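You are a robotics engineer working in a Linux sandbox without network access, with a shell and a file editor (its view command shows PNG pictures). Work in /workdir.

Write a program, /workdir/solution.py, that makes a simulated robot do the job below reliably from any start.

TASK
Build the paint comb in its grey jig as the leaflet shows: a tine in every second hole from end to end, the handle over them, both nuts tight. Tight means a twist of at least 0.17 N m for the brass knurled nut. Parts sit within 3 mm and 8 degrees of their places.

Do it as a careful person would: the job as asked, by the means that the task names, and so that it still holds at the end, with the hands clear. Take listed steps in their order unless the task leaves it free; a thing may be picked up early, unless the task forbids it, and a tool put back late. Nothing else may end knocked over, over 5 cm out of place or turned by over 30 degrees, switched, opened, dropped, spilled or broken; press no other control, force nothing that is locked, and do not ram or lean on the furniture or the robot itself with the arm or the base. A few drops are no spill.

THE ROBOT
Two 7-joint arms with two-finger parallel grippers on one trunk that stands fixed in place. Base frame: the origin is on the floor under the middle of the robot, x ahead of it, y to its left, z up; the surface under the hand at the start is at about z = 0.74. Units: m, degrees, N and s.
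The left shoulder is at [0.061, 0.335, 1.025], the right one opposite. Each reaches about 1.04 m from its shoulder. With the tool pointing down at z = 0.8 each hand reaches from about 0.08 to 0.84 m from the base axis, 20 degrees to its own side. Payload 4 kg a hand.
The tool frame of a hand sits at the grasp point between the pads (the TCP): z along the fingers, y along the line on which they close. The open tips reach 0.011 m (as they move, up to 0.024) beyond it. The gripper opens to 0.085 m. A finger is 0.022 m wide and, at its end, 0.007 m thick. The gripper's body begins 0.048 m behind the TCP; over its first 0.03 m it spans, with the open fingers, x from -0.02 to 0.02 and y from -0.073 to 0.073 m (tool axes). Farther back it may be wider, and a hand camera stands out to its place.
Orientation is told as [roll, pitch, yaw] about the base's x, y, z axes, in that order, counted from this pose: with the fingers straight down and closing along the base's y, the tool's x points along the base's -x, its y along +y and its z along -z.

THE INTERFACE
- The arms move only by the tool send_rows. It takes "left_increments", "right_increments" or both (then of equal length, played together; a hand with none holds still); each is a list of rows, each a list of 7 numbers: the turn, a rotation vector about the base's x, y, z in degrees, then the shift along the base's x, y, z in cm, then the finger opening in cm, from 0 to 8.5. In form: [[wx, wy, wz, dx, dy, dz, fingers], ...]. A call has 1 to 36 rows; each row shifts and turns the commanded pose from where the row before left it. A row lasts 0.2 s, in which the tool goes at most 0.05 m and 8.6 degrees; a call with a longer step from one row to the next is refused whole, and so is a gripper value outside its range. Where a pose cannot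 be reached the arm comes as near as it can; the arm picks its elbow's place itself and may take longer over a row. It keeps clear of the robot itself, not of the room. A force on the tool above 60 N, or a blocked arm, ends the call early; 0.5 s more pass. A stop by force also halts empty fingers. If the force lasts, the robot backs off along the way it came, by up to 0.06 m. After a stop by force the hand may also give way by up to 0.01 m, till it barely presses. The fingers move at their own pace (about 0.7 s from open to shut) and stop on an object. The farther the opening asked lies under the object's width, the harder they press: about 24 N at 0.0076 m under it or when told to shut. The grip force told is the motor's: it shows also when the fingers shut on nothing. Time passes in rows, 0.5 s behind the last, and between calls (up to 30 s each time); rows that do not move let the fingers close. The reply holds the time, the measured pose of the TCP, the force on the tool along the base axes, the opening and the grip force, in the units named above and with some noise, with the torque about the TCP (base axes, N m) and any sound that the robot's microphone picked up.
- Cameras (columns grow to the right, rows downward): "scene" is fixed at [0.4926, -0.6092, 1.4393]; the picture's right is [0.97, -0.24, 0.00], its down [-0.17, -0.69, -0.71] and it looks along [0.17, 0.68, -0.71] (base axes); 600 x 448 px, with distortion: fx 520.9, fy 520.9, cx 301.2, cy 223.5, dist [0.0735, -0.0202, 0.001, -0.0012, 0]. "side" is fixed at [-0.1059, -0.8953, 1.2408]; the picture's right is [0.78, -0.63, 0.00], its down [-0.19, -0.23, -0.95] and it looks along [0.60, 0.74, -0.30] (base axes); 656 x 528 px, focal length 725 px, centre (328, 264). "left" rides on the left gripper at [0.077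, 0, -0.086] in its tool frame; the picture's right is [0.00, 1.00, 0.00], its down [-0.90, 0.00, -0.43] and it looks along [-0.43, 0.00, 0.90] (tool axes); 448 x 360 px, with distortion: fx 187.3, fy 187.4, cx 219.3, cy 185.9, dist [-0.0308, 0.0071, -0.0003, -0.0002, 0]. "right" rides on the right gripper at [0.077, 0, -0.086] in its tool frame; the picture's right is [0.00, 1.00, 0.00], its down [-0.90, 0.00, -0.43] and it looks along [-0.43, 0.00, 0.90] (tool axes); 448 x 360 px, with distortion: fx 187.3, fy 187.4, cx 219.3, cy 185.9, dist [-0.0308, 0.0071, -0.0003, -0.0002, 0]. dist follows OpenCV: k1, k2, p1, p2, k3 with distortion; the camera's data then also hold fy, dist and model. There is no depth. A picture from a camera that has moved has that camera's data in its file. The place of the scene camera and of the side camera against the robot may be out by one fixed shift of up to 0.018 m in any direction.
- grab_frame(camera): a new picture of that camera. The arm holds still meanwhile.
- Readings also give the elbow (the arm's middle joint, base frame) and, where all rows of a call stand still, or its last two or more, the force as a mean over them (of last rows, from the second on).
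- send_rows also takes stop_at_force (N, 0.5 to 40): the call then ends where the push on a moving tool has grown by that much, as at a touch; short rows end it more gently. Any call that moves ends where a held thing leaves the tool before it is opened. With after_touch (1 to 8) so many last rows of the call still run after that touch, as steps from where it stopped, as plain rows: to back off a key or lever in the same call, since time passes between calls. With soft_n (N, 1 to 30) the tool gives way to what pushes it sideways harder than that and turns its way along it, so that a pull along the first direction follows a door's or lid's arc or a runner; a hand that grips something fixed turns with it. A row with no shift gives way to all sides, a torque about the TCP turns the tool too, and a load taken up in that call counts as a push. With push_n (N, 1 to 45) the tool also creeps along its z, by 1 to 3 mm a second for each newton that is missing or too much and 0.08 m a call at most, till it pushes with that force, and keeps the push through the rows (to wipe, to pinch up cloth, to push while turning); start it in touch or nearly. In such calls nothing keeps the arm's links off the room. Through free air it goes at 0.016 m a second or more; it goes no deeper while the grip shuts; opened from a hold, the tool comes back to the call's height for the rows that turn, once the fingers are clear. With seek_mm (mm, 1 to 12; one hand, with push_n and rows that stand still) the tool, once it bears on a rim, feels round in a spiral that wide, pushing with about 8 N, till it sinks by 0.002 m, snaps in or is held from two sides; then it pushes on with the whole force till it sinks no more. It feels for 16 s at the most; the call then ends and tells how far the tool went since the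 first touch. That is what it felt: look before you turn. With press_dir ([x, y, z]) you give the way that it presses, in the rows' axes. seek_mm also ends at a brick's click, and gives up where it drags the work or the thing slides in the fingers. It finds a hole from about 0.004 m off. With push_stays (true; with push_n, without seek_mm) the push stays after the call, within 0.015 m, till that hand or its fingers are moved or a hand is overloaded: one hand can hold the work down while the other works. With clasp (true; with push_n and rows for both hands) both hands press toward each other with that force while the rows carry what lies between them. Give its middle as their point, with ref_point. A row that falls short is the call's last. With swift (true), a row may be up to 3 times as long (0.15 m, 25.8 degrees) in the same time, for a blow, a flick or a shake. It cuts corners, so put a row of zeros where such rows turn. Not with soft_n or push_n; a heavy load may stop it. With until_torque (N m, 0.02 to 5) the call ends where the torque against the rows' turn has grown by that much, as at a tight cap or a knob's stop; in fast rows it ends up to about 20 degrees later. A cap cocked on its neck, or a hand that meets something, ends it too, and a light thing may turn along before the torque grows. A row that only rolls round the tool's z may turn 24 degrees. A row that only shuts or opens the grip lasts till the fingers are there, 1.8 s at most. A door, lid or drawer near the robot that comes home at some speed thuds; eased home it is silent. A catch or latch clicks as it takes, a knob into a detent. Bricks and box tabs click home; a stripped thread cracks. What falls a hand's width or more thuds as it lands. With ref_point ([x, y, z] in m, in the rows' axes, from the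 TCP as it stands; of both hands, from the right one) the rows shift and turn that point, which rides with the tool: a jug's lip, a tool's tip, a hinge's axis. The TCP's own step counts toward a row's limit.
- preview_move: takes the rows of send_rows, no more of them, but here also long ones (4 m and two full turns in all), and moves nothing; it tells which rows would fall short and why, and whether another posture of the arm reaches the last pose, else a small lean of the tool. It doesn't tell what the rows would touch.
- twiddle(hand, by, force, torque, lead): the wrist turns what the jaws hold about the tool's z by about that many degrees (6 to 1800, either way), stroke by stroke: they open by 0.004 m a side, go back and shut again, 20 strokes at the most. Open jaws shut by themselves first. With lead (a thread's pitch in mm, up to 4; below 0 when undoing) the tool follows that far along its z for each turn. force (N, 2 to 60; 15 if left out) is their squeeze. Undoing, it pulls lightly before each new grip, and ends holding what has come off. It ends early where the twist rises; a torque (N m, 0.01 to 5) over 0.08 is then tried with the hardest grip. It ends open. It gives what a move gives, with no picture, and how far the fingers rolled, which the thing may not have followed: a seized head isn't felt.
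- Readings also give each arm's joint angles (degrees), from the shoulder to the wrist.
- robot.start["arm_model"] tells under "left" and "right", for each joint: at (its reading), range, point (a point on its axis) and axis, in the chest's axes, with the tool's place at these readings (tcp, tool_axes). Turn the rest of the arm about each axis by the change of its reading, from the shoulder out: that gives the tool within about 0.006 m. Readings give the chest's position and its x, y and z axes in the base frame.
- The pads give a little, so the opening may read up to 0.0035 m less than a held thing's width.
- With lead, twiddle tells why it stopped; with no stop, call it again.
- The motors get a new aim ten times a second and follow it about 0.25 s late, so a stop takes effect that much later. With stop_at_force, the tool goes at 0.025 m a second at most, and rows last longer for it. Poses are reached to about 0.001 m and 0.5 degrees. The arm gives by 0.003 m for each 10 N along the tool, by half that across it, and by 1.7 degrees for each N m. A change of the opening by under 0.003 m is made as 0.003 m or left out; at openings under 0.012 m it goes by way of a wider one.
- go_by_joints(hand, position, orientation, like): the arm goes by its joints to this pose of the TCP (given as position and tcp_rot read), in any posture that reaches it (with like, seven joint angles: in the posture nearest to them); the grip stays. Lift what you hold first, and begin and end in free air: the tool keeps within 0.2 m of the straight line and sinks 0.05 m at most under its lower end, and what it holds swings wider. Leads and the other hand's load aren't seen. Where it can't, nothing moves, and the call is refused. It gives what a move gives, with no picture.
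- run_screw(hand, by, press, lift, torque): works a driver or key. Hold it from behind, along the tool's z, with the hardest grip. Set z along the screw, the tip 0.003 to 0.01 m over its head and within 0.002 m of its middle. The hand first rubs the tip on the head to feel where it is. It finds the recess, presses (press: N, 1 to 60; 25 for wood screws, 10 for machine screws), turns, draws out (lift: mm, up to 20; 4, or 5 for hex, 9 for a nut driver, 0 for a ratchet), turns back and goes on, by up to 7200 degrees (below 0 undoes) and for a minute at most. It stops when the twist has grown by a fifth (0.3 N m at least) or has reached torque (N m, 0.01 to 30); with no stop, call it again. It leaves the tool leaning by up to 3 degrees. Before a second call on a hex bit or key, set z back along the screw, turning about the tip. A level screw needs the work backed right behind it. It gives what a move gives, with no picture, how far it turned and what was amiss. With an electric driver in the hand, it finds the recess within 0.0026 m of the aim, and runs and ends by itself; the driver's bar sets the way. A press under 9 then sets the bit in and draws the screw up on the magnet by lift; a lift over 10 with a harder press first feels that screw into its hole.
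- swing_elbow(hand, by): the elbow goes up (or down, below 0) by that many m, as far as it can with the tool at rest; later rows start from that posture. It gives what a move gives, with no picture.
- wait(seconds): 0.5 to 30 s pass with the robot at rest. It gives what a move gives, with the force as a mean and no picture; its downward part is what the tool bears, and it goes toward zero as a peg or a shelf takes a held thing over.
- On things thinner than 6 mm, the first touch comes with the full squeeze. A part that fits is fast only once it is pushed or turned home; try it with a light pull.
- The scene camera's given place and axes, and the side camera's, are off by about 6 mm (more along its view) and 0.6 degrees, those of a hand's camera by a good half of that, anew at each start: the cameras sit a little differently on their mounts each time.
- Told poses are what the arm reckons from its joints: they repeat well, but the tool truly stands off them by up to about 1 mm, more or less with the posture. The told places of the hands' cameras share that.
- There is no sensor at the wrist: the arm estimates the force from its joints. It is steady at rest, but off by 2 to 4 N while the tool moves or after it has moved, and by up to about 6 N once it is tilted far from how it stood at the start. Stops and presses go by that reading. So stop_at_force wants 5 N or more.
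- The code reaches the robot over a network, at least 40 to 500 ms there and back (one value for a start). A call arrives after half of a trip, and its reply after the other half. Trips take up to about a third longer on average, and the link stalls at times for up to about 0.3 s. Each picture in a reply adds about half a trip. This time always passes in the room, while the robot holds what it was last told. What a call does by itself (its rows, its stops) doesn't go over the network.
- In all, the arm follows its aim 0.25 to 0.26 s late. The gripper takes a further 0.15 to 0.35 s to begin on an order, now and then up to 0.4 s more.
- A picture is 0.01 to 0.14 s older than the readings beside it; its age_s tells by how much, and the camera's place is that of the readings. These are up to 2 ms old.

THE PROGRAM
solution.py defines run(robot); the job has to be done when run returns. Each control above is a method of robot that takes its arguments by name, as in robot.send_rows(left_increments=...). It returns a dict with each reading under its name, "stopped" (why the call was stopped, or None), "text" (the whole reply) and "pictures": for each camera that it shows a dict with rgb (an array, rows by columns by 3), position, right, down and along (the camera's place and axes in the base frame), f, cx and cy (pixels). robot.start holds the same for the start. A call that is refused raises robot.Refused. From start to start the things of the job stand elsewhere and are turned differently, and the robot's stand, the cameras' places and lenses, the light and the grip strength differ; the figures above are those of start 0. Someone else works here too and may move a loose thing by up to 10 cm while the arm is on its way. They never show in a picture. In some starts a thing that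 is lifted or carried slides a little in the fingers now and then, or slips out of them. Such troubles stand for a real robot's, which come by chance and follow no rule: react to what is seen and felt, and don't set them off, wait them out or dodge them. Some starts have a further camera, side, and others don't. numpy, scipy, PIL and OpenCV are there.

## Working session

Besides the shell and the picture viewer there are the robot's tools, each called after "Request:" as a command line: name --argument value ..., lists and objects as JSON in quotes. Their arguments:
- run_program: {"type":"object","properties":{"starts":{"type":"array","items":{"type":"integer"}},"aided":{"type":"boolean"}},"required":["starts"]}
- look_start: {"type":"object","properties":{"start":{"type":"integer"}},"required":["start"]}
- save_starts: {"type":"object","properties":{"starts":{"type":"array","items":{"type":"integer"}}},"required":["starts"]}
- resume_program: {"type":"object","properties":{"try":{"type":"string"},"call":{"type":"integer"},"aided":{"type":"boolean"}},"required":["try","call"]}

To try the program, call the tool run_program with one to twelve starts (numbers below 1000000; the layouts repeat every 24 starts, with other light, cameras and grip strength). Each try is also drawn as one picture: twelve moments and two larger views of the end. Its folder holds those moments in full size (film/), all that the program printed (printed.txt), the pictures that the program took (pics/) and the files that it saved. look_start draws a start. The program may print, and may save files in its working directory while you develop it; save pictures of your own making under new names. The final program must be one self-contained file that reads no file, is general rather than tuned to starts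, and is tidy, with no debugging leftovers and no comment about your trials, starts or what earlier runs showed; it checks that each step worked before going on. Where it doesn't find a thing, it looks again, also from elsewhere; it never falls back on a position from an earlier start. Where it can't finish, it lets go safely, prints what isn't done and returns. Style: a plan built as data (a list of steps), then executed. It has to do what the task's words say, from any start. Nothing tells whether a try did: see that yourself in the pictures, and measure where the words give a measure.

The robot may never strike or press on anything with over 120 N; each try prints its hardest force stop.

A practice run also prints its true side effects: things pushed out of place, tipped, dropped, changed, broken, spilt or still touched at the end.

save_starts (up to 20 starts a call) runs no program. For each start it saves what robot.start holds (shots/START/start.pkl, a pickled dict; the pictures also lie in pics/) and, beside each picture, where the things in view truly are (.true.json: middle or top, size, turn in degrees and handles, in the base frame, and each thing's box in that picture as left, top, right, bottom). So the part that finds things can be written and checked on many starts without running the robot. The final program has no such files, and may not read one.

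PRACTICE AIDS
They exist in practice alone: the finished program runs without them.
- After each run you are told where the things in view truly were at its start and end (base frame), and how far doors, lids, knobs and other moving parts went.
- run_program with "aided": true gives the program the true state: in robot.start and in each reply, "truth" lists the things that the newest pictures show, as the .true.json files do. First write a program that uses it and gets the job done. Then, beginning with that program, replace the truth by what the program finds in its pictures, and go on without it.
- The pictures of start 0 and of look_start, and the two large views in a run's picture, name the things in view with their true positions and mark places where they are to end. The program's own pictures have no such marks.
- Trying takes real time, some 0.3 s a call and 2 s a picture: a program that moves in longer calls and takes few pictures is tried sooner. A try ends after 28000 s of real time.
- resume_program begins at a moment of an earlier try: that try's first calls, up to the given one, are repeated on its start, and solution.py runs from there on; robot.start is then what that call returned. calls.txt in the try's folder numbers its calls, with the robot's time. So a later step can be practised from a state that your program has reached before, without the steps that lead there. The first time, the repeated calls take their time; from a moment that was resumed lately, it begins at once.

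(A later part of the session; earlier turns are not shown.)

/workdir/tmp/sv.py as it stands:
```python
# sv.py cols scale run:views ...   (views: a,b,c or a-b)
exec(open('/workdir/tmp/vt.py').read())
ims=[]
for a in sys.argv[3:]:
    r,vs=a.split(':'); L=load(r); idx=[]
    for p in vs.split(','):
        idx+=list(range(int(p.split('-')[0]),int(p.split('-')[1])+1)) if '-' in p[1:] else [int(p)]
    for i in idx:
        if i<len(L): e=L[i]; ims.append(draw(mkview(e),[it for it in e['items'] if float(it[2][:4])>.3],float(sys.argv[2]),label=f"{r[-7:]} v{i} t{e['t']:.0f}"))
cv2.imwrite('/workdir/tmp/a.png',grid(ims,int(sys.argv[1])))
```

Request:
run_program --starts '[1932,1933,1934,1935,1936,1937,1938,1939,1940,1941,1942,1943]'

```text
start 1932: the program ran to its end; ended at 860 s after 487 calls; force stops 0; side effects: none; picture: runs/071_start1932/film.png
truly, at the start (base frame, m): grey comb jig middle [0.628, 0.1, 0.77], turned -90.0 degrees; drilled comb bar middle [0.578, 0.334, 0.772], turned 28.0 degrees; green-headed tine middle [0.528, -0.155, 0.78], turned -90.0 degrees; green-headed tine middle [0.578, -0.155, 0.78], turned -90.0 degrees; green-headed tine middle [0.628, -0.155, 0.78], turned -90.0 degrees; green-headed tine middle [0.678, -0.155, 0.78], turned -90.0 degrees; green-headed tine middle [0.728, -0.155, 0.78], turned -90.0 degrees; teal comb handle middle [0.577, 0.521, 0.768], turned -93.0 degrees; brass knurled nut middle [0.584, -0.118, 0.754], turned 169.0 degrees; brass knurled nut middle [0.672, -0.119, 0.754], turned -174.0 degrees; comb tine board middle [0.628, -0.2, 0.769], turned -90.0 degrees
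truly, at the end (base frame, m): grey comb jig middle [0.628, 0.1, 0.77], turned -90.0 degrees; drilled comb bar middle [0.628, 0.101, 0.815], turned -90.0 degrees; green-headed tine middle [0.627, 0.031, 0.789], turned -37.0 degrees; green-headed tine middle [0.628, 0.101, 0.789], turned -52.0 degrees; green-headed tine middle [0.629, 0.171, 0.789], turned -135.0 degrees; green-headed tine middle [0.628, 0.136, 0.789], turned -61.0 degrees; green-headed tine middle [0.627, 0.066, 0.789], turned -69.0 degrees; teal comb handle middle [0.629, 0.101, 0.83], turned 90.0 degrees; brass knurled nut middle [0.629, 0.195, 0.832], turned -125.0 degrees; brass knurled nut middle [0.627, 0.007, 0.832], turned 124.0 degrees; comb bar board middle [0.623, 0.403, 0.744], turned -86.0 degrees
put a tine into hole 5: the tine slipped out of the fingers
put a tine into hole 5: the tine was laid down for a better grip
put a tine into hole 7: the tine slipped out of the fingers
set the handle over the tines: the handle slipped out of the fingers
set the handle over the tines: the handle was laid down for a better grip
The comb is built.

start 1933: the program ran to its end; ended at 722 s after 343 calls; force stops 0; side effects: none; picture: runs/071_start1933/film.png
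truly, at the start (base frame, m): grey comb jig middle [0.628, 0.05, 0.77], turned -90.0 degrees; drilled comb bar middle [0.567, 0.324, 0.772], turned 9.0 degrees; green-headed tine middle [0.529, -0.191, 0.78], turned -92.0 degrees; green-headed tine middle [0.579, -0.192, 0.78], turned -92.0 degrees; green-headed tine middle [0.629, -0.194, 0.78], turned -92.0 degrees; green-headed tine middle [0.679, -0.196, 0.78], turned -92.0 degrees; green-headed tine middle [0.729, -0.197, 0.78], turned -92.0 degrees; teal comb handle middle [0.622, 0.434, 0.771], turned -13.0 degrees; brass knurled nut middle [0.576, -0.282, 0.754], turned -92.0 degrees; brass knurled nut middle [0.674, -0.245, 0.754], turned -113.0 degrees; comb tine board middle [0.628, -0.239, 0.769], turned -92.0 degrees; comb bar board middle [0.628, 0.35, 0.744], turned -90.0 degrees; comb leaflet middle [0.893, 0.05, 0.873], turned -90.0 degrees
truly, at the end (base frame, m): grey comb jig middle [0.628, 0.05, 0.77], turned -90.0 degrees; drilled comb bar middle [0.628, 0.05, 0.815], turned -90.0 degrees; green-headed tine middle [0.628, 0.016, 0.789], turned 45.0 degrees; green-headed tine middle [0.628, 0.085, 0.789], turned -73.0 degrees; green-headed tine middle [0.629, 0.12, 0.789], turned -44.0 degrees; green-headed tine middle [0.628, 0.051, 0.789], turned -105.0 degrees; green-headed tine middle [0.627, -0.02, 0.789], turned -46.0 degrees; teal comb handle middle [0.627, 0.051, 0.83], turned -90.0 degrees; brass knurled nut middle [0.627, -0.044, 0.832], turned -80.0 degrees; brass knurled nut middle [0.629, 0.144, 0.832], turned -131.0 degrees; comb bar board middle [0.628, 0.35, 0.744], turned -90.0 degrees; comb tine board middle [0.628, -0.239, 0.769], turned -92.0 degrees
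The comb is built.

start 1934: the program ran to its end; ended at 1674 s after 981 calls; force stops 1, the hardest at 82 N; side effects: none; picture: runs/071_start1934/film.png
truly, at the start (base frame, m): grey comb jig middle [0.678, 0.15, 0.77], turned -90.0 degrees; drilled comb bar middle [0.679, 0.423, 0.772], turned 2.0 degrees; green-headed tine middle [0.572, -0.117, 0.78], turned -95.0 degrees; green-headed tine middle [0.622, -0.121, 0.78], turned -95.0 degrees; green-headed tine middle [0.672, -0.125, 0.78], turned -95.0 degrees; green-headed tine middle [0.721, -0.129, 0.78], turned -95.0 degrees; green-headed tine middle [0.771, -0.133, 0.78], turned -95.0 degrees; teal comb handle middle [0.617, 0.575, 0.768], turned -143.0 degrees; brass knurled nut middle [0.616, -0.025, 0.745], turned -24.0 degrees; brass knurled nut middle [0.714, -0.219, 0.754], turned -95.0 degrees; comb tine board middle [0.668, -0.17, 0.769], turned -95.0 degrees
truly, at the end (base frame, m): grey comb jig middle [0.678, 0.15, 0.77], turned -90.0 degrees; drilled comb bar middle [0.432, 0.134, 0.754], turned 135.0 degrees; green-headed tine middle [0.425, 0.176, 0.754], turned 129.0 degrees; green-headed tine middle [0.473, 0.125, 0.755], turned 130.0 degrees; green-headed tine middle [0.499, 0.101, 0.754], turned 133.0 degrees; green-headed tine middle [0.45, 0.151, 0.754], turned -44.0 degrees; green-headed tine middle [0.399, 0.2, 0.755], turned -40.0 degrees; teal comb handle middle [0.418, 0.119, 0.754], turned -43.0 degrees; brass knurled nut middle [0.482, 0.051, 0.753], turned 142.0 degrees; brass knurled nut middle [0.714, -0.219, 0.754], turned -95.0 degrees; comb bar board middle [0.639, 0.456, 0.744], turned -94.0 degrees
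set the first nut on its stud: the nut slipped out of the fingers
set the first nut on its stud: the nut was laid down for a better grip
set the first nut on its stud: the nut slipped out of the fingers
set the first nut on its stud: the nut is not seen in its seat
set the first nut on its stud: the jig was not seen to stand still with its parts
set the first nut on its stud: the left arm was stopped: stopped in row 17 (left hand): the force on the tool passed its limit at 82 N (the readings are from after the stop); the commanded pose is now the measured one
set the first nut on its stud: the handle was laid down for a better grip
set the first nut on its stud: the fingers did not shut on the handle
set the first nut on its stud: the fingers did not shut on the handle
set the first nut on its stud: the fingers did not shut on the handle
set the first nut on its stud: the fingers did not shut on the handle
set the first nut on its stud: the right arm fell short
set the first nut on its stud: no handle was found
set the first nut on its stud: the fingers did not shut on the handle
set the first nut on its stud: the fingers did not shut on the handle
set the first nut on its stud: the fingers did not shut on the handle
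set the first nut on its stud: the fingers did not shut on the handle
set the first nut on its stud: the fingers did not shut on the handle
set the first nut on its stud: the right arm fell short
set the first nut on its stud: no handle was found
Not done: put the handle back; set the first nut on its stud; tighten the first nut; set the second nut on its stud; tighten the second nut

start 1935: the program ran to its end; ended at 725 s after 409 calls; force stops 0; side effects: none; picture: runs/071_start1935/film.png
truly, at the start (base frame, m): grey comb jig middle [0.678, 0.15, 0.77], turned -90.0 degrees; drilled comb bar middle [0.675, 0.554, 0.772], turned -25.0 degrees; green-headed tine middle [0.569, -0.092, 0.78], turned -87.0 degrees; green-headed tine middle [0.619, -0.089, 0.78], turned -87.0 degrees; green-headed tine middle [0.669, -0.087, 0.78], turned -87.0 degrees; green-headed tine middle [0.718, -0.085, 0.78], turned -87.0 degrees; green-headed tine middle [0.768, -0.083, 0.78], turned -87.0 degrees; teal comb handle middle [0.63, 0.394, 0.771], turned 9.0 degrees; brass knurled nut middle [0.623, -0.179, 0.754], turned -87.0 degrees; brass knurled nut middle [0.723, -0.175, 0.754], turned -87.0 degrees; comb tine board middle [0.671, -0.132, 0.769], turned -87.0 degrees; comb bar board middle [0.63, 0.457, 0.744], turned -104.0 degrees
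truly, at the end (base frame, m): grey comb jig middle [0.678, 0.15, 0.77], turned -90.0 degrees; drilled comb bar middle [0.678, 0.151, 0.815], turned -90.0 degrees; green-headed tine middle [0.677, 0.081, 0.789], turned -163.0 degrees; green-headed tine middle [0.678, 0.151, 0.789], turned -74.0 degrees; green-headed tine middle [0.679, 0.221, 0.789], turned -137.0 degrees; green-headed tine middle [0.678, 0.186, 0.789], turned -70.0 degrees; green-headed tine middle [0.677, 0.116, 0.789], turned -75.0 degrees; teal comb handle middle [0.678, 0.15, 0.83], turned -90.0 degrees; brass knurled nut middle [0.677, 0.057, 0.832], turned -93.0 degrees; brass knurled nut middle [0.679, 0.245, 0.832], turned -87.0 degrees; comb bar board middle [0.63, 0.457, 0.744], turned -104.0 degrees
set the second nut on its stud: the nut slipped out of the fingers
The comb is built.

start 1936: the program ran to its end; ended at 848 s after 402 calls; force stops 0; side effects: none; picture: runs/071_start1936/film.png
truly, at the start (base frame, m): grey comb jig middle [0.628, 0.15, 0.77], turned -90.0 degrees; drilled comb bar middle [0.568, 0.411, 0.772], turned -164.0 degrees; green-headed tine middle [0.531, -0.15, 0.78], turned -88.0 degrees; green-headed tine middle [0.581, -0.149, 0.78], turned -88.0 degrees; green-headed tine middle [0.631, -0.147, 0.78], turned -88.0 degrees; green-headed tine middle [0.681, -0.146, 0.78], turned -88.0 degrees; green-headed tine middle [0.731, -0.144, 0.78], turned -88.0 degrees; teal comb handle middle [0.596, 0.489, 0.771], turned 3.0 degrees; brass knurled nut middle [0.573, -0.189, 0.754], turned 85.0 degrees; brass knurled nut middle [0.676, -0.213, 0.754], turned 8.0 degrees; comb tine board middle [0.632, -0.192, 0.769], turned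 -88.0 degrees
truly, at the end (base frame, m): grey comb jig middle [0.628, 0.15, 0.77], turned -90.0 degrees; drilled comb bar middle [0.628, 0.149, 0.815], turned 90.0 degrees; green-headed tine middle [0.627, 0.079, 0.789], turned -74.0 degrees; green-headed tine middle [0.628, 0.149, 0.789], turned -72.0 degrees; green-headed tine middle [0.629, 0.219, 0.789], turned 169.0 degrees; green-headed tine middle [0.628, 0.184, 0.789], turned -90.0 degrees; green-headed tine middle [0.628, 0.114, 0.789], turned -52.0 degrees; teal comb handle middle [0.628, 0.149, 0.83], turned -90.0 degrees; brass knurled nut middle [0.628, 0.243, 0.832], turned 145.0 degrees; brass knurled nut middle [0.627, 0.055, 0.832], turned -33.0 degrees; comb bar board middle [0.598, 0.449, 0.744], turned -87.0 degrees
set the handle over the tines: the handle slipped out of the fingers
set the handle over the tines: the handle slipped out of the fingers
The comb is built.

start 1937: the program ran to its end; ended at 700 s after 399 calls; force stops 0; side effects: none; picture: runs/071_start1937/film.png
truly, at the start (base frame, m): grey comb jig middle [0.628, 0.25, 0.77], turned -90.0 degrees; drilled comb bar middle [0.563, 0.54, 0.772], turned 179.0 degrees; green-headed tine middle [0.552, -0.054, 0.78], turned -88.0 degrees; green-headed tine middle [0.602, -0.052, 0.78], turned -88.0 degrees; green-headed tine middle [0.652, -0.05, 0.78], turned -88.0 degrees; green-headed tine middle [0.702, -0.049, 0.78], turned -88.0 degrees; green-headed tine middle [0.752, -0.047, 0.78], turned -88.0 degrees; teal comb handle middle [0.593, 0.598, 0.771], turned 177.0 degrees; brass knurled nut middle [0.605, -0.142, 0.754], turned -88.0 degrees; brass knurled nut middle [0.705, -0.139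, 0.754], turned -88.0 degrees; comb tine board middle [0.653, -0.095, 0.769], turned -88.0 degrees
truly, at the end (base frame, m): grey comb jig middle [0.628, 0.25, 0.77], turned -90.0 degrees; drilled comb bar middle [0.628, 0.251, 0.815], turned 90.0 degrees; green-headed tine middle [0.628, 0.216, 0.789], turned -79.0 degrees; green-headed tine middle [0.628, 0.286, 0.789], turned -47.0 degrees; green-headed tine middle [0.629, 0.321, 0.789], turned 17.0 degrees; green-headed tine middle [0.629, 0.251, 0.789], turned -75.0 degrees; green-headed tine middle [0.627, 0.181, 0.789], turned -42.0 degrees; teal comb handle middle [0.628, 0.251, 0.83], turned 90.0 degrees; brass knurled nut middle [0.629, 0.345, 0.832], turned -90.0 degrees; brass knurled nut middle [0.628, 0.157, 0.832], turned -76.0 degrees; comb bar board middle [0.616, 0.567, 0.744], turned -88.0 degrees
The comb is built.

start 1938: the program ran to its end; ended at 802 s after 383 calls; force stops 0; side effects: none; picture: runs/071_start1938/film.png
truly, at the start (base frame, m): grey comb jig middle [0.678, 0.05, 0.77], turned -90.0 degrees; drilled comb bar middle [0.625, 0.311, 0.772], turned -11.0 degrees; green-headed tine middle [0.572, -0.182, 0.78], turned -91.0 degrees; green-headed tine middle [0.622, -0.183, 0.78], turned -91.0 degrees; green-headed tine middle [0.672, -0.183, 0.78], turned -91.0 degrees; green-headed tine middle [0.722, -0.184, 0.78], turned -91.0 degrees; green-headed tine middle [0.772, -0.184, 0.78], turned -91.0 degrees; teal comb handle middle [0.653, 0.436, 0.771], turned -148.0 degrees; brass knurled nut middle [0.621, -0.273, 0.754], turned -91.0 degrees; brass knurled nut middle [0.716, -0.218, 0.754], turned -91.0 degrees; comb tine board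 middle [0.671, -0.228, 0.769], turned -91.0 degrees
truly, at the end (base frame, m): grey comb jig middle [0.678, 0.05, 0.77], turned -90.0 degrees; drilled comb bar middle [0.678, 0.05, 0.815], turned -90.0 degrees; green-headed tine middle [0.678, -0.021, 0.789], turned -16.0 degrees; green-headed tine middle [0.678, 0.05, 0.789], turned 75.0 degrees; green-headed tine middle [0.679, 0.12, 0.789], turned -136.0 degrees; green-headed tine middle [0.679, 0.085, 0.789], turned -90.0 degrees; green-headed tine middle [0.677, 0.014, 0.789], turned -90.0 degrees; teal comb handle middle [0.679, 0.051, 0.83], turned 90.0 degrees; brass knurled nut middle [0.677, -0.044, 0.832], turned -87.0 degrees; brass knurled nut middle [0.679, 0.144, 0.832], turned -148.0 degrees; comb bar board middle [0.661, 0.375, 0.744], turned -96.0 degrees
set the first nut on its stud: the nut slipped out of the fingers
The comb is built.

start 1939: the program ran to its end; ended at 969 s after 497 calls; force stops 0; side effects: none; picture: runs/071_start1939/film.png
truly, at the start (base frame, m): grey comb jig middle [0.628, 0.2, 0.77], turned -90.0 degrees; drilled comb bar middle [0.594, 0.397, 0.772], turned 18.0 degrees; green-headed tine middle [0.528, -0.055, 0.78], turned -90.0 degrees; green-headed tine middle [0.578, -0.055, 0.78], turned -90.0 degrees; green-headed tine middle [0.628, -0.055, 0.78], turned -90.0 degrees; green-headed tine middle [0.678, -0.055, 0.78], turned -90.0 degrees; green-headed tine middle [0.728, -0.055, 0.78], turned -90.0 degrees; teal comb handle middle [0.567, 0.563, 0.768], turned -55.0 degrees; brass knurled nut middle [0.578, -0.145, 0.754], turned -90.0 degrees; brass knurled nut middle [0.673, -0.015, 0.754], turned -155.0 degrees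; comb tine board middle [0.628, -0.1, 0.769], turned -90.0 degrees; comb bar board middle [0.628, 0.5, 0.744], turned -90.0 degrees
truly, at the end (base frame, m): grey comb jig middle [0.628, 0.2, 0.77], turned -90.0 degrees; drilled comb bar middle [0.628, 0.2, 0.815], turned -90.0 degrees; green-headed tine middle [0.628, 0.165, 0.789], turned -75.0 degrees; green-headed tine middle [0.628, 0.235, 0.789], turned -107.0 degrees; green-headed tine middle [0.629, 0.27, 0.789], turned -135.0 degrees; green-headed tine middle [0.628, 0.2, 0.789], turned -75.0 degrees; green-headed tine middle [0.628, 0.13, 0.789], turned -47.0 degrees; teal comb handle middle [0.627, 0.2, 0.83], turned -90.0 degrees; brass knurled nut middle [0.627, 0.106, 0.832], turned -86.0 degrees; brass knurled nut middle [0.629, 0.294, 0.832], turned -79.0 degrees; comb bar board middle [0.628, 0.5, 0.744], turned -90.0 degrees
set the second nut on its stud: the nut did not go into its seat
The comb is built.

start 1940: the program ran to its end; ended at 1555 s after 736 calls; force stops 0; side effects: none; picture: runs/071_start1940/film.png
truly, at the start (base frame, m): grey comb jig middle [0.678, 0.2, 0.77], turned -90.0 degrees; drilled comb bar middle [0.685, 0.404, 0.772], turned 21.0 degrees; green-headed tine middle [0.571, -0.086, 0.78], turned -87.0 degrees; green-headed tine middle [0.621, -0.084, 0.78], turned -87.0 degrees; green-headed tine middle [0.671, -0.082, 0.78], turned -87.0 degrees; green-headed tine middle [0.721, -0.08, 0.78], turned -87.0 degrees; green-headed tine middle [0.771, -0.077, 0.78], turned -87.0 degrees; teal comb handle middle [0.673, 0.572, 0.771], turned -156.0 degrees; brass knurled nut middle [0.625, -0.174, 0.754], turned -87.0 degrees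; brass knurled nut middle [0.725, -0.169, 0.754], turned -87.0 degrees; comb tine board middle [0.673, -0.127, 0.769], turned -87.0 degrees
truly, at the end (base frame, m): grey comb jig middle [0.678, 0.2, 0.77], turned -90.0 degrees; drilled comb bar middle [0.679, 0.201, 0.815], turned -90.0 degrees; green-headed tine middle [0.678, 0.132, 0.789], turned -163.0 degrees; green-headed tine middle [0.678, 0.201, 0.789], turned -76.0 degrees; green-headed tine middle [0.679, 0.271, 0.789], turned 14.0 degrees; green-headed tine middle [0.679, 0.236, 0.789], turned -71.0 degrees; green-headed tine middle [0.679, 0.166, 0.789], turned -47.0 degrees; teal comb handle middle [0.678, 0.202, 0.83], turned 90.0 degrees; brass knurled nut middle [0.678, 0.107, 0.832], turned -78.0 degrees; brass knurled nut middle [0.679, 0.295, 0.832], turned -59.0 degrees; comb bar board middle [0.653, 0.494, 0.744], turned -79.0 degrees
put a tine into hole 1: the tine did not go into its seat
put a tine into hole 9: the tine is not seen in its seat
put a tine into hole 9: the tine was laid down for a better grip
set the second nut on its stud: the fingers did not shut on the nut
The comb is built.

start 1941: the program ran to its end; ended at 1086 s after 489 calls; force stops 0; side effects: none; picture: runs/071_start1941/film.png
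truly, at the start (base frame, m): grey comb jig middle [0.628, 0.15, 0.77], turned -90.0 degrees; drilled comb bar middle [0.647, 0.327, 0.77], turned -7.0 degrees; green-headed tine middle [0.529, -0.087, 0.78], turned -91.0 degrees; green-headed tine middle [0.579, -0.088, 0.78], turned -91.0 degrees; green-headed tine middle [0.629, -0.089, 0.78], turned -91.0 degrees; green-headed tine middle [0.679, -0.09, 0.78], turned -91.0 degrees; green-headed tine middle [0.729, -0.092, 0.78], turned -91.0 degrees; teal comb handle middle [0.643, 0.574, 0.768], turned -112.0 degrees; brass knurled nut middle [0.582, -0.051, 0.754], turned -94.0 degrees; brass knurled nut middle [0.687, -0.151, 0.754], turned 126.0 degrees; comb tine board middle [0.628, -0.134, 0.769], turned -91.0 degrees; comb bar board middle [0.614, 0.45, 0.744], turned -87.0 degrees; comb leaflet middle [0.893, 0.15, 0.873], turned -90.0 degrees
truly, at the end (base frame, m): grey comb jig middle [0.628, 0.15, 0.77], turned -90.0 degrees; drilled comb bar middle [0.628, 0.149, 0.815], turned -90.0 degrees; green-headed tine middle [0.628, 0.114, 0.789], turned -94.0 degrees; green-headed tine middle [0.628, 0.185, 0.789], turned -76.0 degrees; green-headed tine middle [0.629, 0.219, 0.789], turned 135.0 degrees; green-headed tine middle [0.629, 0.149, 0.789], turned -46.0 degrees; green-headed tine middle [0.628, 0.079, 0.789], turned 15.0 degrees; teal comb handle middle [0.628, 0.15, 0.83], turned 90.0 degrees; brass knurled nut middle [0.629, 0.243, 0.832], turned -37.0 degrees; brass knurled nut middle [0.628, 0.055, 0.832], turned 63.0 degrees; comb bar board middle [0.614, 0.45, 0.744], turned -87.0 degrees
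put a tine into hole 1: the tine slipped out of the fingers
put a tine into hole 7: the tine slipped out of the fingers
tighten the first nut: the nut is tight, but not down on the handle
tighten the first nut: the nut is tight, but not down on the handle
set the second nut on its stud: the fingers did not shut on the nut
The comb is built.

start 1942: the program ran to its end; ended at 925 s after 498 calls; force stops 0; side effects: none; picture: runs/071_start1942/film.png
truly, at the start (base frame, m): grey comb jig middle [0.674, 0.17, 0.77], turned 165.0 degrees; drilled comb bar middle [0.676, 0.446, 0.772], turned -9.0 degrees; green-headed tine middle [0.573, -0.041, 0.78], turned -92.0 degrees; green-headed tine middle [0.623, -0.043, 0.78], turned -92.0 degrees; green-headed tine middle [0.673, -0.044, 0.78], turned -92.0 degrees; green-headed tine middle [0.723, -0.046, 0.78], turned -92.0 degrees; green-headed tine middle [0.773, -0.047, 0.78], turned -92.0 degrees; teal comb handle middle [0.643, 0.632, 0.768], turned 71.0 degrees; brass knurled nut middle [0.621, -0.133, 0.754], turned -92.0 degrees; brass knurled nut middle [0.721, -0.136, 0.754], turned -92.0 degrees; comb tine board middle [0.672, -0.089, 0.769], turned -92.0 degrees
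truly, at the end (base frame, m): grey comb jig middle [0.674, 0.17, 0.77], turned 165.0 degrees; drilled comb bar middle [0.674, 0.171, 0.815], turned -15.0 degrees; green-headed tine middle [0.674, 0.17, 0.789], turned -91.0 degrees; green-headed tine middle [0.606, 0.189, 0.789], turned -115.0 degrees; green-headed tine middle [0.64, 0.18, 0.789], turned -90.0 degrees; green-headed tine middle [0.742, 0.153, 0.789], turned 151.0 degrees; green-headed tine middle [0.708, 0.161, 0.789], turned -120.0 degrees; teal comb handle middle [0.673, 0.17, 0.83], turned -15.0 degrees; brass knurled nut middle [0.583, 0.195, 0.832], turned -99.0 degrees; brass knurled nut middle [0.765, 0.146, 0.832], turned -88.0 degrees; comb bar board middle [0.65, 0.548, 0.744], turned -82.0 degrees
put a tine into hole 5: the tine slipped out of the fingers
put a tine into hole 5: the tine was laid down for a better grip
set the first nut on its stud: the nut slipped out of the fingers
The comb is built.

start 1943: the program ran to its end; ended at 1005 s after 519 calls; force stops 0; side effects: none; picture: runs/071_start1943/film.png
truly, at the start (base frame, m): grey comb jig middle [0.728, 0.15, 0.77], turned -90.0 degrees; drilled comb bar middle [0.684, 0.381, 0.772], turned 6.0 degrees; green-headed tine middle [0.629, -0.134, 0.78], turned -92.0 degrees; green-headed tine middle [0.678, -0.136, 0.78], turned -92.0 degrees; green-headed tine middle [0.728, -0.137, 0.78], turned -92.0 degrees; green-headed tine middle [0.778, -0.139, 0.78], turned -92.0 degrees; green-headed tine middle [0.828, -0.141, 0.78], turned -92.0 degrees; teal comb handle middle [0.715, 0.558, 0.768], turned 75.0 degrees; brass knurled nut middle [0.676, -0.226, 0.754], turned -92.0 degrees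; brass knurled nut middle [0.775, -0.229, 0.754], turned -92.0 degrees; comb tine board middle [0.727, -0.182, 0.769], turned -92.0 degrees
truly, at the end (base frame, m): grey comb jig middle [0.728, 0.15, 0.77], turned -90.0 degrees; drilled comb bar middle [0.728, 0.15, 0.815], turned -90.0 degrees; green-headed tine middle [0.728, 0.114, 0.789], turned -45.0 degrees; green-headed tine middle [0.728, 0.184, 0.789], turned -74.0 degrees; green-headed tine middle [0.729, 0.22, 0.789], turned -137.0 degrees; green-headed tine middle [0.728, 0.149, 0.789], turned -106.0 degrees; green-headed tine middle [0.727, 0.079, 0.789], turned -17.0 degrees; teal comb handle middle [0.728, 0.149, 0.83], turned -90.0 degrees; brass knurled nut middle [0.729, 0.244, 0.832], turned -75.0 degrees; brass knurled nut middle [0.728, 0.056, 0.832], turned -88.0 degrees; comb bar board middle [0.678, 0.431, 0.744], turned -84.0 degrees
lay the bar in the jig: the bar slipped out of the fingers
lay the bar in the jig: the bar slipped out of the fingers
lay the bar in the jig: the bar was laid down for a better grip
set the first nut on its stud: the nut slipped out of the fingers
The comb is built.
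```

```bash
cd /workdir; grep -n "SETBACK\|STEP" runs/071_start1934/debug.txt | cut -c1-150 | sed -n 10,22p; cat tmp/t.sh
```

```text
233: 233.0 #144 STEP 9 set the handle over the tines
275: 281.3 #173 STEP 10 set the first nut on its stud
287: 293.3 #181 SETBACK set the first nut on its stud the nut slipped out of the fingers 
316: 333.1 #203 SETBACK set the first nut on its stud the nut was laid down for a better grip 
343: 367.2 #224 SETBACK set the first nut on its stud the nut slipped out of the fingers 
436: 466.2 #279 SETBACK set the first nut on its stud the nut is not seen in its seat 
488: 517.5 #310 SETBACK set the first nut on its stud the jig was not seen to stand still with its parts 
490: 522.4 #311 SETBACK set the first nut on its stud the left arm was stopped: stopped in row 17 (left hand): the force on the tool passed its limit 
658: 733.6 #448 SETBACK set the first nut on its stud the handle was laid down for a better grip 
683: 765.6 #466 SETBACK set the first nut on its stud the fingers did not shut on the handle 
710: 797.3 #486 SETBACK set the first nut on its stud the fingers did not shut on the handle 
755: 857.3 #520 SETBACK set the first nut on its stud the fingers did not shut on the handle 
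800: 919.5 #554 SETBACK set the first nut on its stud the fingers did not shut on the handle 
#!/bin/bash
# t.sh run t0 t1 [exclude] [width]: compact trace
awk -v a=$2 -v b=$3 '$1>=a && $1<=b' /workdir/runs/$1/debug.txt | grep -vE "${4:-   view |preview|shaft|locate}" | sed -E 's/-0\.0\b/0/g; s/\.0\b//g; s/ Tz [-0-9.]+//; s/ j7 [-0-9.]+//; s/ +/ /g; s/\["?stopped in row [0-9]+ \([a-z]+ hand\): the force on the tool ch.*/STOP/; s/(F \[[-0-9]+)\.[0-9]+, ([-0-9]+)\.[0-9]+, ([-0-9]+)\.[0-9]+/\1 \2 \3/' | cut -c1-${5:-150}
```

View /workdir/runs/071_start1934/film.png

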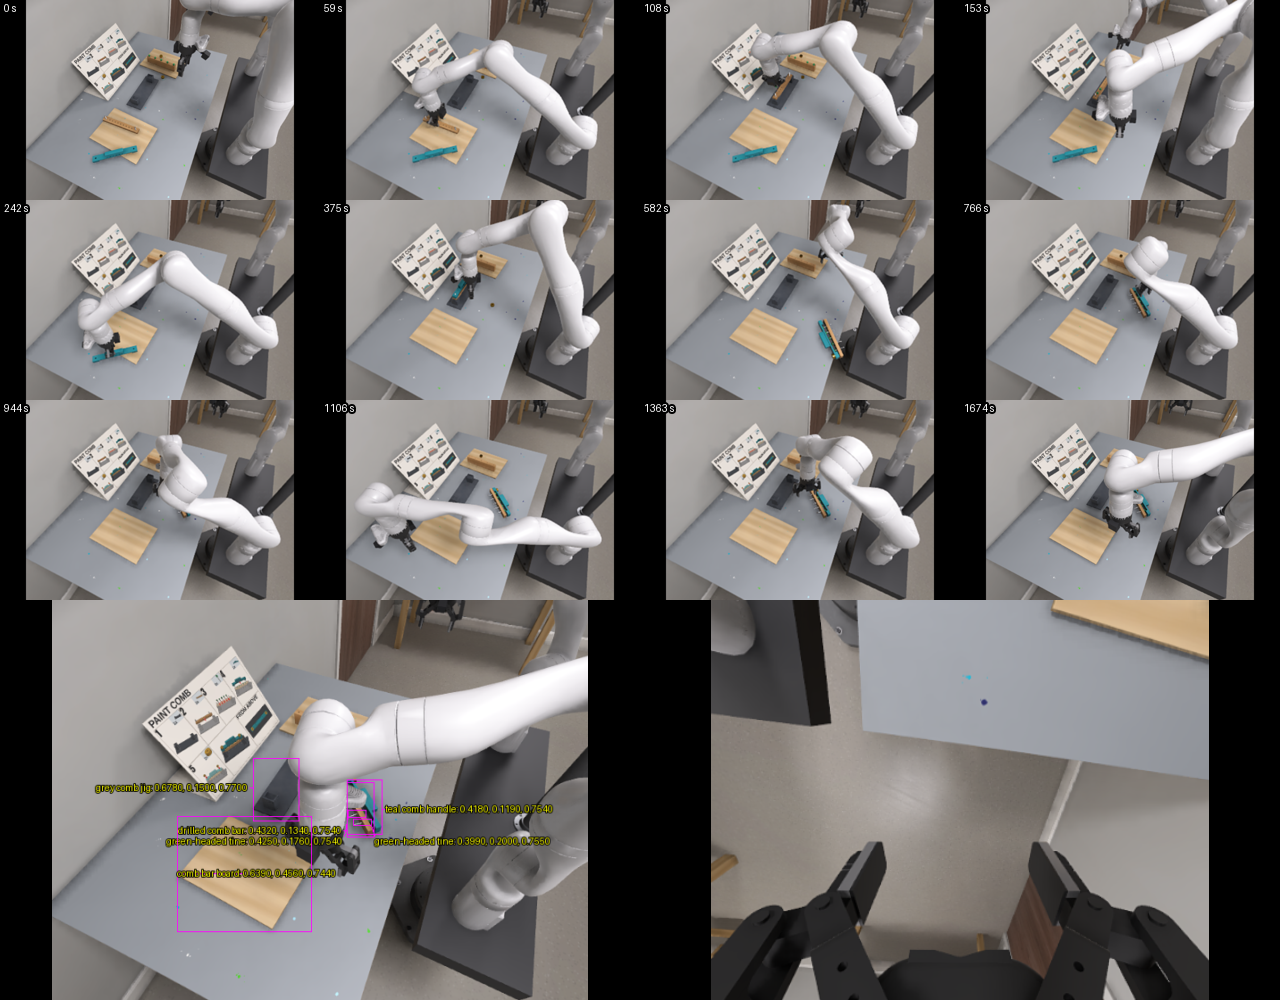

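```bash
cd /workdir && bash tmp/t.sh 071_start1934 408 524 "   view |preview|shaft" 165
```

```text
 409.9 #252 l 6 (628.4 148.5 949.6|-179.3 0.1 -0.1) e[0.4 -0.5 -0.4 0.2 0.1 -0.1] F [-0 -0 0] w 0.0325 0.1 
 409.9 #253 work (678.4 140.2 792|-89.6 0 0) 0.59 0.63 (-2.7 0.4 0|2.4 0 0)
 409.9 #253 work (678.4 140.2 792|-90 0 0) 0.6 0.64 (9.3 0.5 0|-0.3 0 0)
 409.9 #253 work (678.4 140.2 792|-89.8 0 0) 0.57 0.65 (0 0 0|-0.2 0 0)
 412.6 #254 l 5 (678.1 233.9 899.6|-179.3 0.1 -0.1) e[0.1 -0.1 -0.4 0.2 0.1 -0.1] F [-0 -0 0] w 0.0325 0.1 
 414.6 #256 l 6 (628.7 139.8 949.8|-179.7 -0.2 -0.1) e[0.7 -0.2 -0.2 0.3 -0.2 -0.1] F [-0 -0 0] w 0.0325 0.1 
 414.6 #257 work (678.5 140.9 792|-89.7 0 0) 0.55 0.68 (-3.7 0 0|2.3 0 0)
 414.6 #257 work (678.5 140.9 792|-90 0 0) 0.57 0.63 (-0.7 0.1 0|0 0 0)
 414.6 #257 work (678.5 141 792|-90 0 0) 0.55 0.63 (-0.1 0 0|-0.2 0 0)
 420.6 #258 l 21 (579.4 139.5 999.5|28 0.1 -0.3) e[1.4 -0.5 -0.5 0.5 0.1 -0.3] F [0 -0 1] w 0.0848 0 
 420.6 #259 work (686.2 149.8 792|-87 0 0) 0.54 0.41 (-4.1 2.3 0|-3 0 0)
 420.6 #259 work (686 152.1 792|-87.2 0 0) 0.54 0.48 (-11.9 7.6 0|2.8 0 0)
 420.6 #259 work (686.3 150.5 792|-86.9 0 0) 0.55 0.45 (0.4 6.1 0|3.1 0 0)
 424.1 #260 l 8 (591 360.6 1049.2|28 0.1 -0.2) e[1 0.6 -0.8 0.5 0.1 -0.2] F [-0 -1 2] w 0.0848 0.1 
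 424.1 #261 work (685.1 150 792|-87.4 0 0) 0.57 0.72 (0.6 1 0|0.6 0 0)
 424.1 #261 work (685.3 150 792|-87.1 0 0) 0.56 0.76 (-9.8 6.9 0|2.9 0 0)
 424.1 #261 work (685.1 150.2 792|-87.4 0 0) 0.58 0.81 (-0.2 0 0|0 0 0)
 427.8 #262 l 9 (560.6 100.2 1048.6|0.3 0.1 -0.1) e[0.6 0.2 -1.4 0.3 0.1 -0.1] F [-0 -1 0] w 0.0848 0.1 
 427.8 #263 work (686.2 148.6 792|-86.9 0 0) 0.55 0.88 (-0.1 2.7 0|-2.9 0 0)
 427.8 #263 work (686.2 151.6 792|-86.5 0 0) 0.57 0.66 (-11.4 7.8 0|3.4 0 0)
 427.8 #263 work (686.1 149.3 792|-86.7 0 0) 0.58 0.91 (-0.7 -0.1 0|0.1 0 0)
 432.6 #264 l 15 (560.5 620.2 1048.8|54.6 0 -0.1) e[0.5 0.2 -1.2 0.1 0 -0.1] F [0 -0 0] w 0.0848 0 
 432.6 #265 work (473.6 957.7 792|-76.3 0 0) 0.46 0 (-10.9 -0.3 0|-0.3 0 0)
 432.6 #265 work (470.5 970.2 792|-76.4 0 0) 0.53 0 (-12.9 -0.1 0|-0.1 0 0)
 436.2 #266 l 12 (420.9 250.4 1048.6|11.8 -0.1 -0.1) e[0.9 0.4 -1.4 0.3 -0.1 -0.1] F [-0 -0 0] w 0.0848 0 
 436.2 #267 work (679.2 150.3 792|-93.7 0 0) 0.51 0.29 (4.7 35.5 0|10.3 0 0)
 436.2 #267 work (686.9 154.6 792|-88.9 0 0) 0.61 0.59 (-14.4 8.5 0|1.1 0 0)
 436.2 #267 work (686.8 155 792|-89 0 0) 0.74 0.81 (-5.3 10.3 0|4.7 0 0)
 436.2 #267 work (690.4 156.9 792|-84.2 0 0) 0.63 0.97 (-2.9 -5.3 0|-8.5 0 0)
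 442.5 #268 l 23 (637 153.6 948|-179 0.1 -0.2) e[0 -0.4 -2 0 0.1 -0.2] F [-0 -1 0] w 0.0848 0.1 
 442.5 #269 work (677.5 139.2 792|-90.3 0 0) 0.54 0.8 (-2.2 -0.4 0|1.7 0 0)
 442.5 #269 work (677.3 139.2 792|-90.6 0 0) 0.64 0.76 (15.6 -9.8 0|-1.6 0 0)
 442.5 #269 work (677.5 139.1 792|-90.5 0 0) 0.56 0.89 (0.1 0 0|-0.2 0 0)
 445.4 #270 l 5 (678.7 232.7 899.9|-179 0.1 -0.2) e[0.7 -0.3 -0.1 0 0.1 -0.2] F [-0 -0 0] w 0.0848 0.1 
 449.6 #272 l 17 (634.3 293.9 889.7|-54.3 0 0) e[-0.7 -0.1 -0.3 0.2 0 0] F [-0 -0 -0] w 0.0848 0.1 
 455.1 #274 l 24 (723 172.9 889.2|125.7 -0.1 -0.1) e[1 0.9 -0.8 0.2 -0.1 -0.1] F [0 -1 -0] w 0.0848 0 
 455.1 #275 sits nut (-8.9 1.6 -2.6|0 0 0) 0.47
 458.5 #276 l 13 (618.5 190.3 889.8|35.9 0.2 0) e[1.5 0.3 -0.2 0.4 0.2 0] F [-0 -1 0] w 0.0848 0 
 466.2 #278 l 35 (635.1 296.3 889.7|-54.5 0 0.1) e[0.1 2.3 -0.3 0 0 0.1] F [-0 -0 0] w 0.0848 0 
 466.2 #279 sits nut (-11.2 0 0.3|0 0 0) 0.9
 466.2 #279 SETBACK set the first nut on its stud the nut is not seen in its seat 
 467.5 #280 l 3 (632.7 304.1 889.9|-53.6 0 0.1) e[-0.3 0.1 -0.1 -0.1 0 0.1] F [0 -0 -0] w 0.0848 0.1 
 470.8 #282 l 13 (737.3 288.2 889.3|-143.3 0.1 -0.4) e[-0.7 0.2 -0.7 0.2 0.1 -0.4] F [-0 -0 0] w 0.0848 0 
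 474.2 #284 l 13 (721.3 183.5 889.5|126.9 0 -0.2) e[-0.7 0.5 -0.5 0.4 0 -0.2] F [-0 -0 1] w 0.0848 0 
 477.5 #286 l 13 (616.8 199.9 889.2|36.7 0.2 -0.4) e[-0.2 0.9 -0.8 0.2 0.2 -0.4] F [0, -0.29, -0.96] w 0.0848 0.2 
 477.5 #287 locate nut [((678.4 244.4 833.1|0 0 0), (1.01)), ((884.4 300 804|-84.5 71.4 -178.3), (0.38)), ((724 155.5 740|0 0 0), (0)), ((716.2 184.7 749|0 0 0), (0)
 477.5 #287 stock nut [(678.4 244.4 833.1|0 0 0), (714.3 -219.1 749|0 0 0)] 
 477.5 #287 plan nut (678.4 244.4 833.1|0 0 0) 3.3 (left, (678.4 244.4 859.5|135 0 0), (0, 0, 0.0055))
 483.1 #288 l 16 (677.7 245.3 904.7|135.3 0 0) e[-0.3 1.3 -0.3 0.3 0 0] F [0 -0 1] w 0.0376 0 
 483.1 #289 sighted nut (678.2 244.7 833.1|135 0 0) 0.83 off (0.4 -0.1 0|0 0 0)
 484.4 #290 l 3 (677.6 246.5 895.1|135.3 0 0) e[-0.4 1.5 0.1 0.3 0 0] F [0 -1 1] w 0.0376 0 
 485.6 #291 l 3 (677.5 244.2 894.1|135.3 0 0) e[-0.5 -0.8 -0.9 0.3 0 0] F [1 -0 1] w 0.0376 0 
 486.7 #292 l 3 (677.2 245.2 895.4|135.3 0 0) e[-0.8 0.2 0.4 0.3 0 0] F [1 -1 0] w 0.0376 0.1 
 489.1 #293 l 9 (678.1 245.6 858.9|135.3 0 0) e[0.1 0.6 -1.1 0.3 0 0] F [0 -1 1] w 0.0376 0 6 
 489.1 #294 sighted nut (678.2 244.9 833.1|135 0 0) 0.93 off (0.1 -0.1 0|0 0 0)
 490.4 #295 l 1 (678.3 245.3 860.3|135.3 0 0) e[0.3 0.3 0.3 0.3 0 0] F [-0 -0 1] w 0.024 38.2 
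 491.6 #296 l 3 (678.5 245.1 895.1|135.3 0.1 -0.2) e[0.5 0.1 0.1 0.3 0.1 -0.2] F [0 -0 -2] w 0.024 38.2 
 493.6 #297 l 7 (657.2 239.4 880.1|164.6 0 0) e[0.2 0.4 0.1 0.1 0 0] F [-0 -0 -0] w 0.0252 40 
 493.6 #298 held nut (0 0.3 3.3|0 0 0) 0.63 abs (-0.2 0.3 -23.8|0 0 0)
 495.8 #299 l 7 (627.4 140.6 950.1|179.7 -0.2 -0.2) e[0.4 0.6 0.1 0.2 -0.2 -0.2] F [0 -1 -0] w 0.0248 40.2 
 495.8 #300 held nut (0 0 1.7|0 0 0) 0.78 abs (-0.2 0 -25.5|0 0 0)
 495.8 #300 work (680.1 149.4 792|-89.9 0 0) 0.41 0 (-1.2 -0.3 0|2.1 0 0)
 495.8 #300 work (680 149.4 792|-89.9 0 0) 0.41 0 (-10.2 2.6 0|0.7 0 0)
 495.8 #300 work (679.9 149.4 792|-89.8 0 0) 0.41 0 (0 1.3 0|-0.2 0 0)
 501.9 #301 l 21 (578.2 140.3 999.3|28 0.2 0.1) e[1.2 0.3 -0.7 0.5 0.2 0.1] F [-0 -1 -2] w 0.0248 40 
 501.9 #302 held nut (0 0 3|0 0 0) 1 abs (-0.2 0 -24.2|0 0 0)
 501.9 #302 work (679.7 151.1 792|-89.9 0 0) 0.37 0 (-11.9 2.2 0|0.6 0 0)
 505.2 #303 l 8 (591.1 360.8 1049.2|28 -0.1 -0.1) e[1.1 0.8 -0.8 0.5 -0.1 -0.1] F [0, -0.82, -1.65] w 0.0248 40.2 
 505.2 #304 held nut (0 -0.5 2.9|0 0 0) 0.95 abs (-0.2 -0.5 -24.3|0 0 0)
 505.2 #304 work (680 152.2 792|-89.8 0 0) 0.5 0 (-13 2.5 0|0.7 0 0)
 508.7 #305 l 9 (561.2 100.6 1048.7|0.4 -0.1 -0.3) e[1.2 0.6 -1.3 0.4 -0.1 -0.3] F [-0 -1 -1] w 0.0248 40 
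 508.7 #306 held nut (0 0.5 2.7|0 0 0) 0.93 abs (-0.2 0.1 -24.4|0 0 0)
 508.7 #306 work (679.9 151.3 792|-90 0 0) 0.37 0 (11.1 11.9 0|6 0 0)
 508.7 #306 work (679.9 151.5 792|-89.9 0 0) 0.37 0 (-12.3 2.4 0|0.6 0 0)
 508.7 #306 work (679.9 151.4 792|-89.9 0 0) 0.37 0 (-0.1 0 0|0 0 0)
 513.4 #307 l 15 (561 621.3 1048.8|54.5 0.3 -0.1) e[1 1.3 -1.2 0 0.3 -0.1] F [-0 0 -2] w 0.0248 39.6 
 513.4 #308 held nut (0 -0.2 2.3|0 0 0) 1 abs (-0.2 -0.2 -24.8|0 0 0)
 517.5 #309 l 12 (421.4 250.5 1048.8|11.7 0 -0.3) e[1.4 0.5 -1.2 0.2 0 -0.3] F [0 -1 -2] w 0.0248 39.5 
 517.5 #310 held nut (0 0.2 2.7|0 0 0) 1 abs (-0.2 0 -24.5|0 0 0)
 517.5 #310 SETBACK set the first nut on its stud the jig was not seen to stand still with its parts 
 522.4 #311 l 19 (409.6 133.2 913.4|133.7 -1.6 0.1) e[9.6 -5.8 111.4 -1.3 -1.6 0.1] F [-0 -0 -1] w 0.0272 31.3 [stops so far: 1, the hardest at 82 N, stopped in row 
 522.4 #311 SETBACK set the first nut on its stud the left arm was stopped: stopped in row 17 (left hand): the force on the tool passed its limit at 82 N (the readin
 524 #312 l 5 (400.7 139.5 803.1|135.4 -0.3 -0.3) e[0.7 0.5 1.1 0.4 -0.3 -0.3] F [0 -0 -0] w 0.0272 30.6 [heard: thud, stops so far: 1, the hardest at 82 N]
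 524 #312 rest (400 139.2 740|135 0 0) (399.8 139.3 767.2|135 0 0)
```

```bash
cd /workdir && bash tmp/t.sh 071_start1934 380 408 "   view |preview|shaft" 150; grep "   view " runs/071_start1934/debug.txt | awk '$1>=385 && $1<=497 {printf "%s:%s ", $1, $4}'
```

```text
 381.7 #231 l 13 (444.7 158 890.1|27.5 0.1 -0.1) e[-0.3 0 0.1 0 0.1 -0.1] F [-0 -0 0] w 0.0852 0.1 
 381.7 #232 locate nut [((465.5 170.9 740|0 0 0), (0.98))]
 381.7 #232 stock nut [(465.5 170.9 740|0 0 0), (714.3 -219.1 749|0 0 0)] 
 381.7 #232 plan nut (465.5 170.9 740|0 0 0) 2.4 (left, (465.5 170.9 766.4|165 0 0), (0, 0, 0.0055))
 387.4 #233 l 22 (465.1 172.4 870.5|165.2 0.2 0) e[0.1 1.4 0.5 0.2 0.2 0] F [0 -1 0] w 0.0384 0.1 
 387.4 #234 sighted nut (465.2 171.1 740|165 0 0) 0.79 off (0.4 -0.1 0|0 0 0)
 389 #235 l 4 (465.3 172.6 801.3|165.2 0.2 0) e[0.3 1.6 0.3 0.2 0.2 0] F [0 -1 -0] w 0.0384 0 
 390.2 #236 l 3 (465.3 170.3 801.3|165.2 0.1 0) e[0.3 -0.7 0.3 0.2 0.1 0] F [0 0 -0] w 0.0384 0.1 
 392.5 #237 l 9 (465.4 170 766.6|165.2 0.2 0) e[0.4 -1 0.6 0.2 0.2 0] F [-1 0 1] w 0.0384 0.1 6 
 392.5 #238 sighted nut (464.9 171.2 740|165 0 0) 0.89 off (0.3 0 0|0 0 0)
 393.6 #239 l 2 (465.5 170 766.8|165.2 0.1 0) e[0.5 -1 0.8 0.2 0.1 0] F [-1 0 1] w 0.0384 0 
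 394.8 #240 l 3 (465.2 170.6 766.8|165.2 0.1 0) e[0.2 -0.4 0.8 0.2 0.1 0] F [-0 0 0] w 0.0384 0 
 396 #241 l 1 (465.1 170.8 766|165.2 0.1 0) e[0.1 -0.2 0 0.2 0.1 0] F [-0 -0 0] w 0.0245 39.1 
 397.2 #242 l 3 (465 171.4 802|165.2 0.1 0) e[0 0.4 1 0.2 0.1 0] F [0.1, 0, -0.5] w 0.0245 39.5 
 400.2 #243 l 12 (657 249.3 879.8|165.2 0.1 0) e[0 0.3 0.8 0.2 0.1 0] F [-0.26, -1, 0.51] w 0.0245 39.2 
 400.2 #244 held nut (0 -0.3 0.1|0 0 0) 1 abs (0.3 -0.3 -25.9|0 -0.1 0)
 400.2 #244 work (678.1 148.6 792|-89.7 0 0) 0.68 0.87 (1 -0.1 0|0 0 0)
 400.2 #244 stud (677.4 243.5 827|-89.7 0 0) 1 (-0.9 -0.2 0|0 0 0)
 401.6 #245 l 3 (678.5 243.3 872.4|165.7 0 0) e[0.5 0.3 0.4 0.2 0 0] F [-0 -0 -0] w 0.0245 39.1 
 401.6 #245 aim nut 0 off (-0.8 -0.4 10.9|0.4 -0.1 0)
 403.5 #246 l 7 (678.2 243.1 862.5|165.7 0.1 0) e[0.2 0.1 0.5 0.2 0.1 0] F [-0.2, -1.5, 1] w 0.0245 39.6 6 
 403.5 #246 sunk nut 1
 404.3 #247 l 1 (678.4 243 863.8|165.7 0 0) e[0.4 0 -0.2 0.2 0 0] F [-0 -1 0] w 0.0245 39.4 
 405.8 #248 l 1 (678.4 243 863.8|165.7 0 0) e[0.4 0 -0.2 0.2 0 0] F [-0 -1 0] w 0.0325 0.1 
 406.8 #249 l 2 (678.6 243.3 894.5|165.7 0 0) e[0.6 0.3 0.5 0.2 0 0] F [0 -0 -0] w 0.0325 0 
 407.9 #250 l 3 (677.8 243.8 899.8|165.7 0 0) e[0.8 -0.2 -0.2 0.2 0 0] F [-0 -1 -0] w 0.0325 0 
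 407.9 #251 work (681 150.8 792|-89.1 0 0) 0.4 0.01 (-1.2 3.1 0|0.6 0 0)
387.4:65 392.5:66 400.2:67 407.9:68 409.9:69 412.6:70 414.6:71 420.6:72 424.1:73 427.8:74 432.6:75 436.2:76 442.5:77 445.4:78 449.6:79 455.1:80 458.5:81 466.2:82 467.5:83 470.8:84 474.2:85 477.5:86 483.1:87 489.1:88 493.6:89 495.8:90 
```

```bash
cd /workdir && python tmp/sv.py 3 1.3 071_start1934:67,68,69,72,77,90
```

```text
(no output)
```

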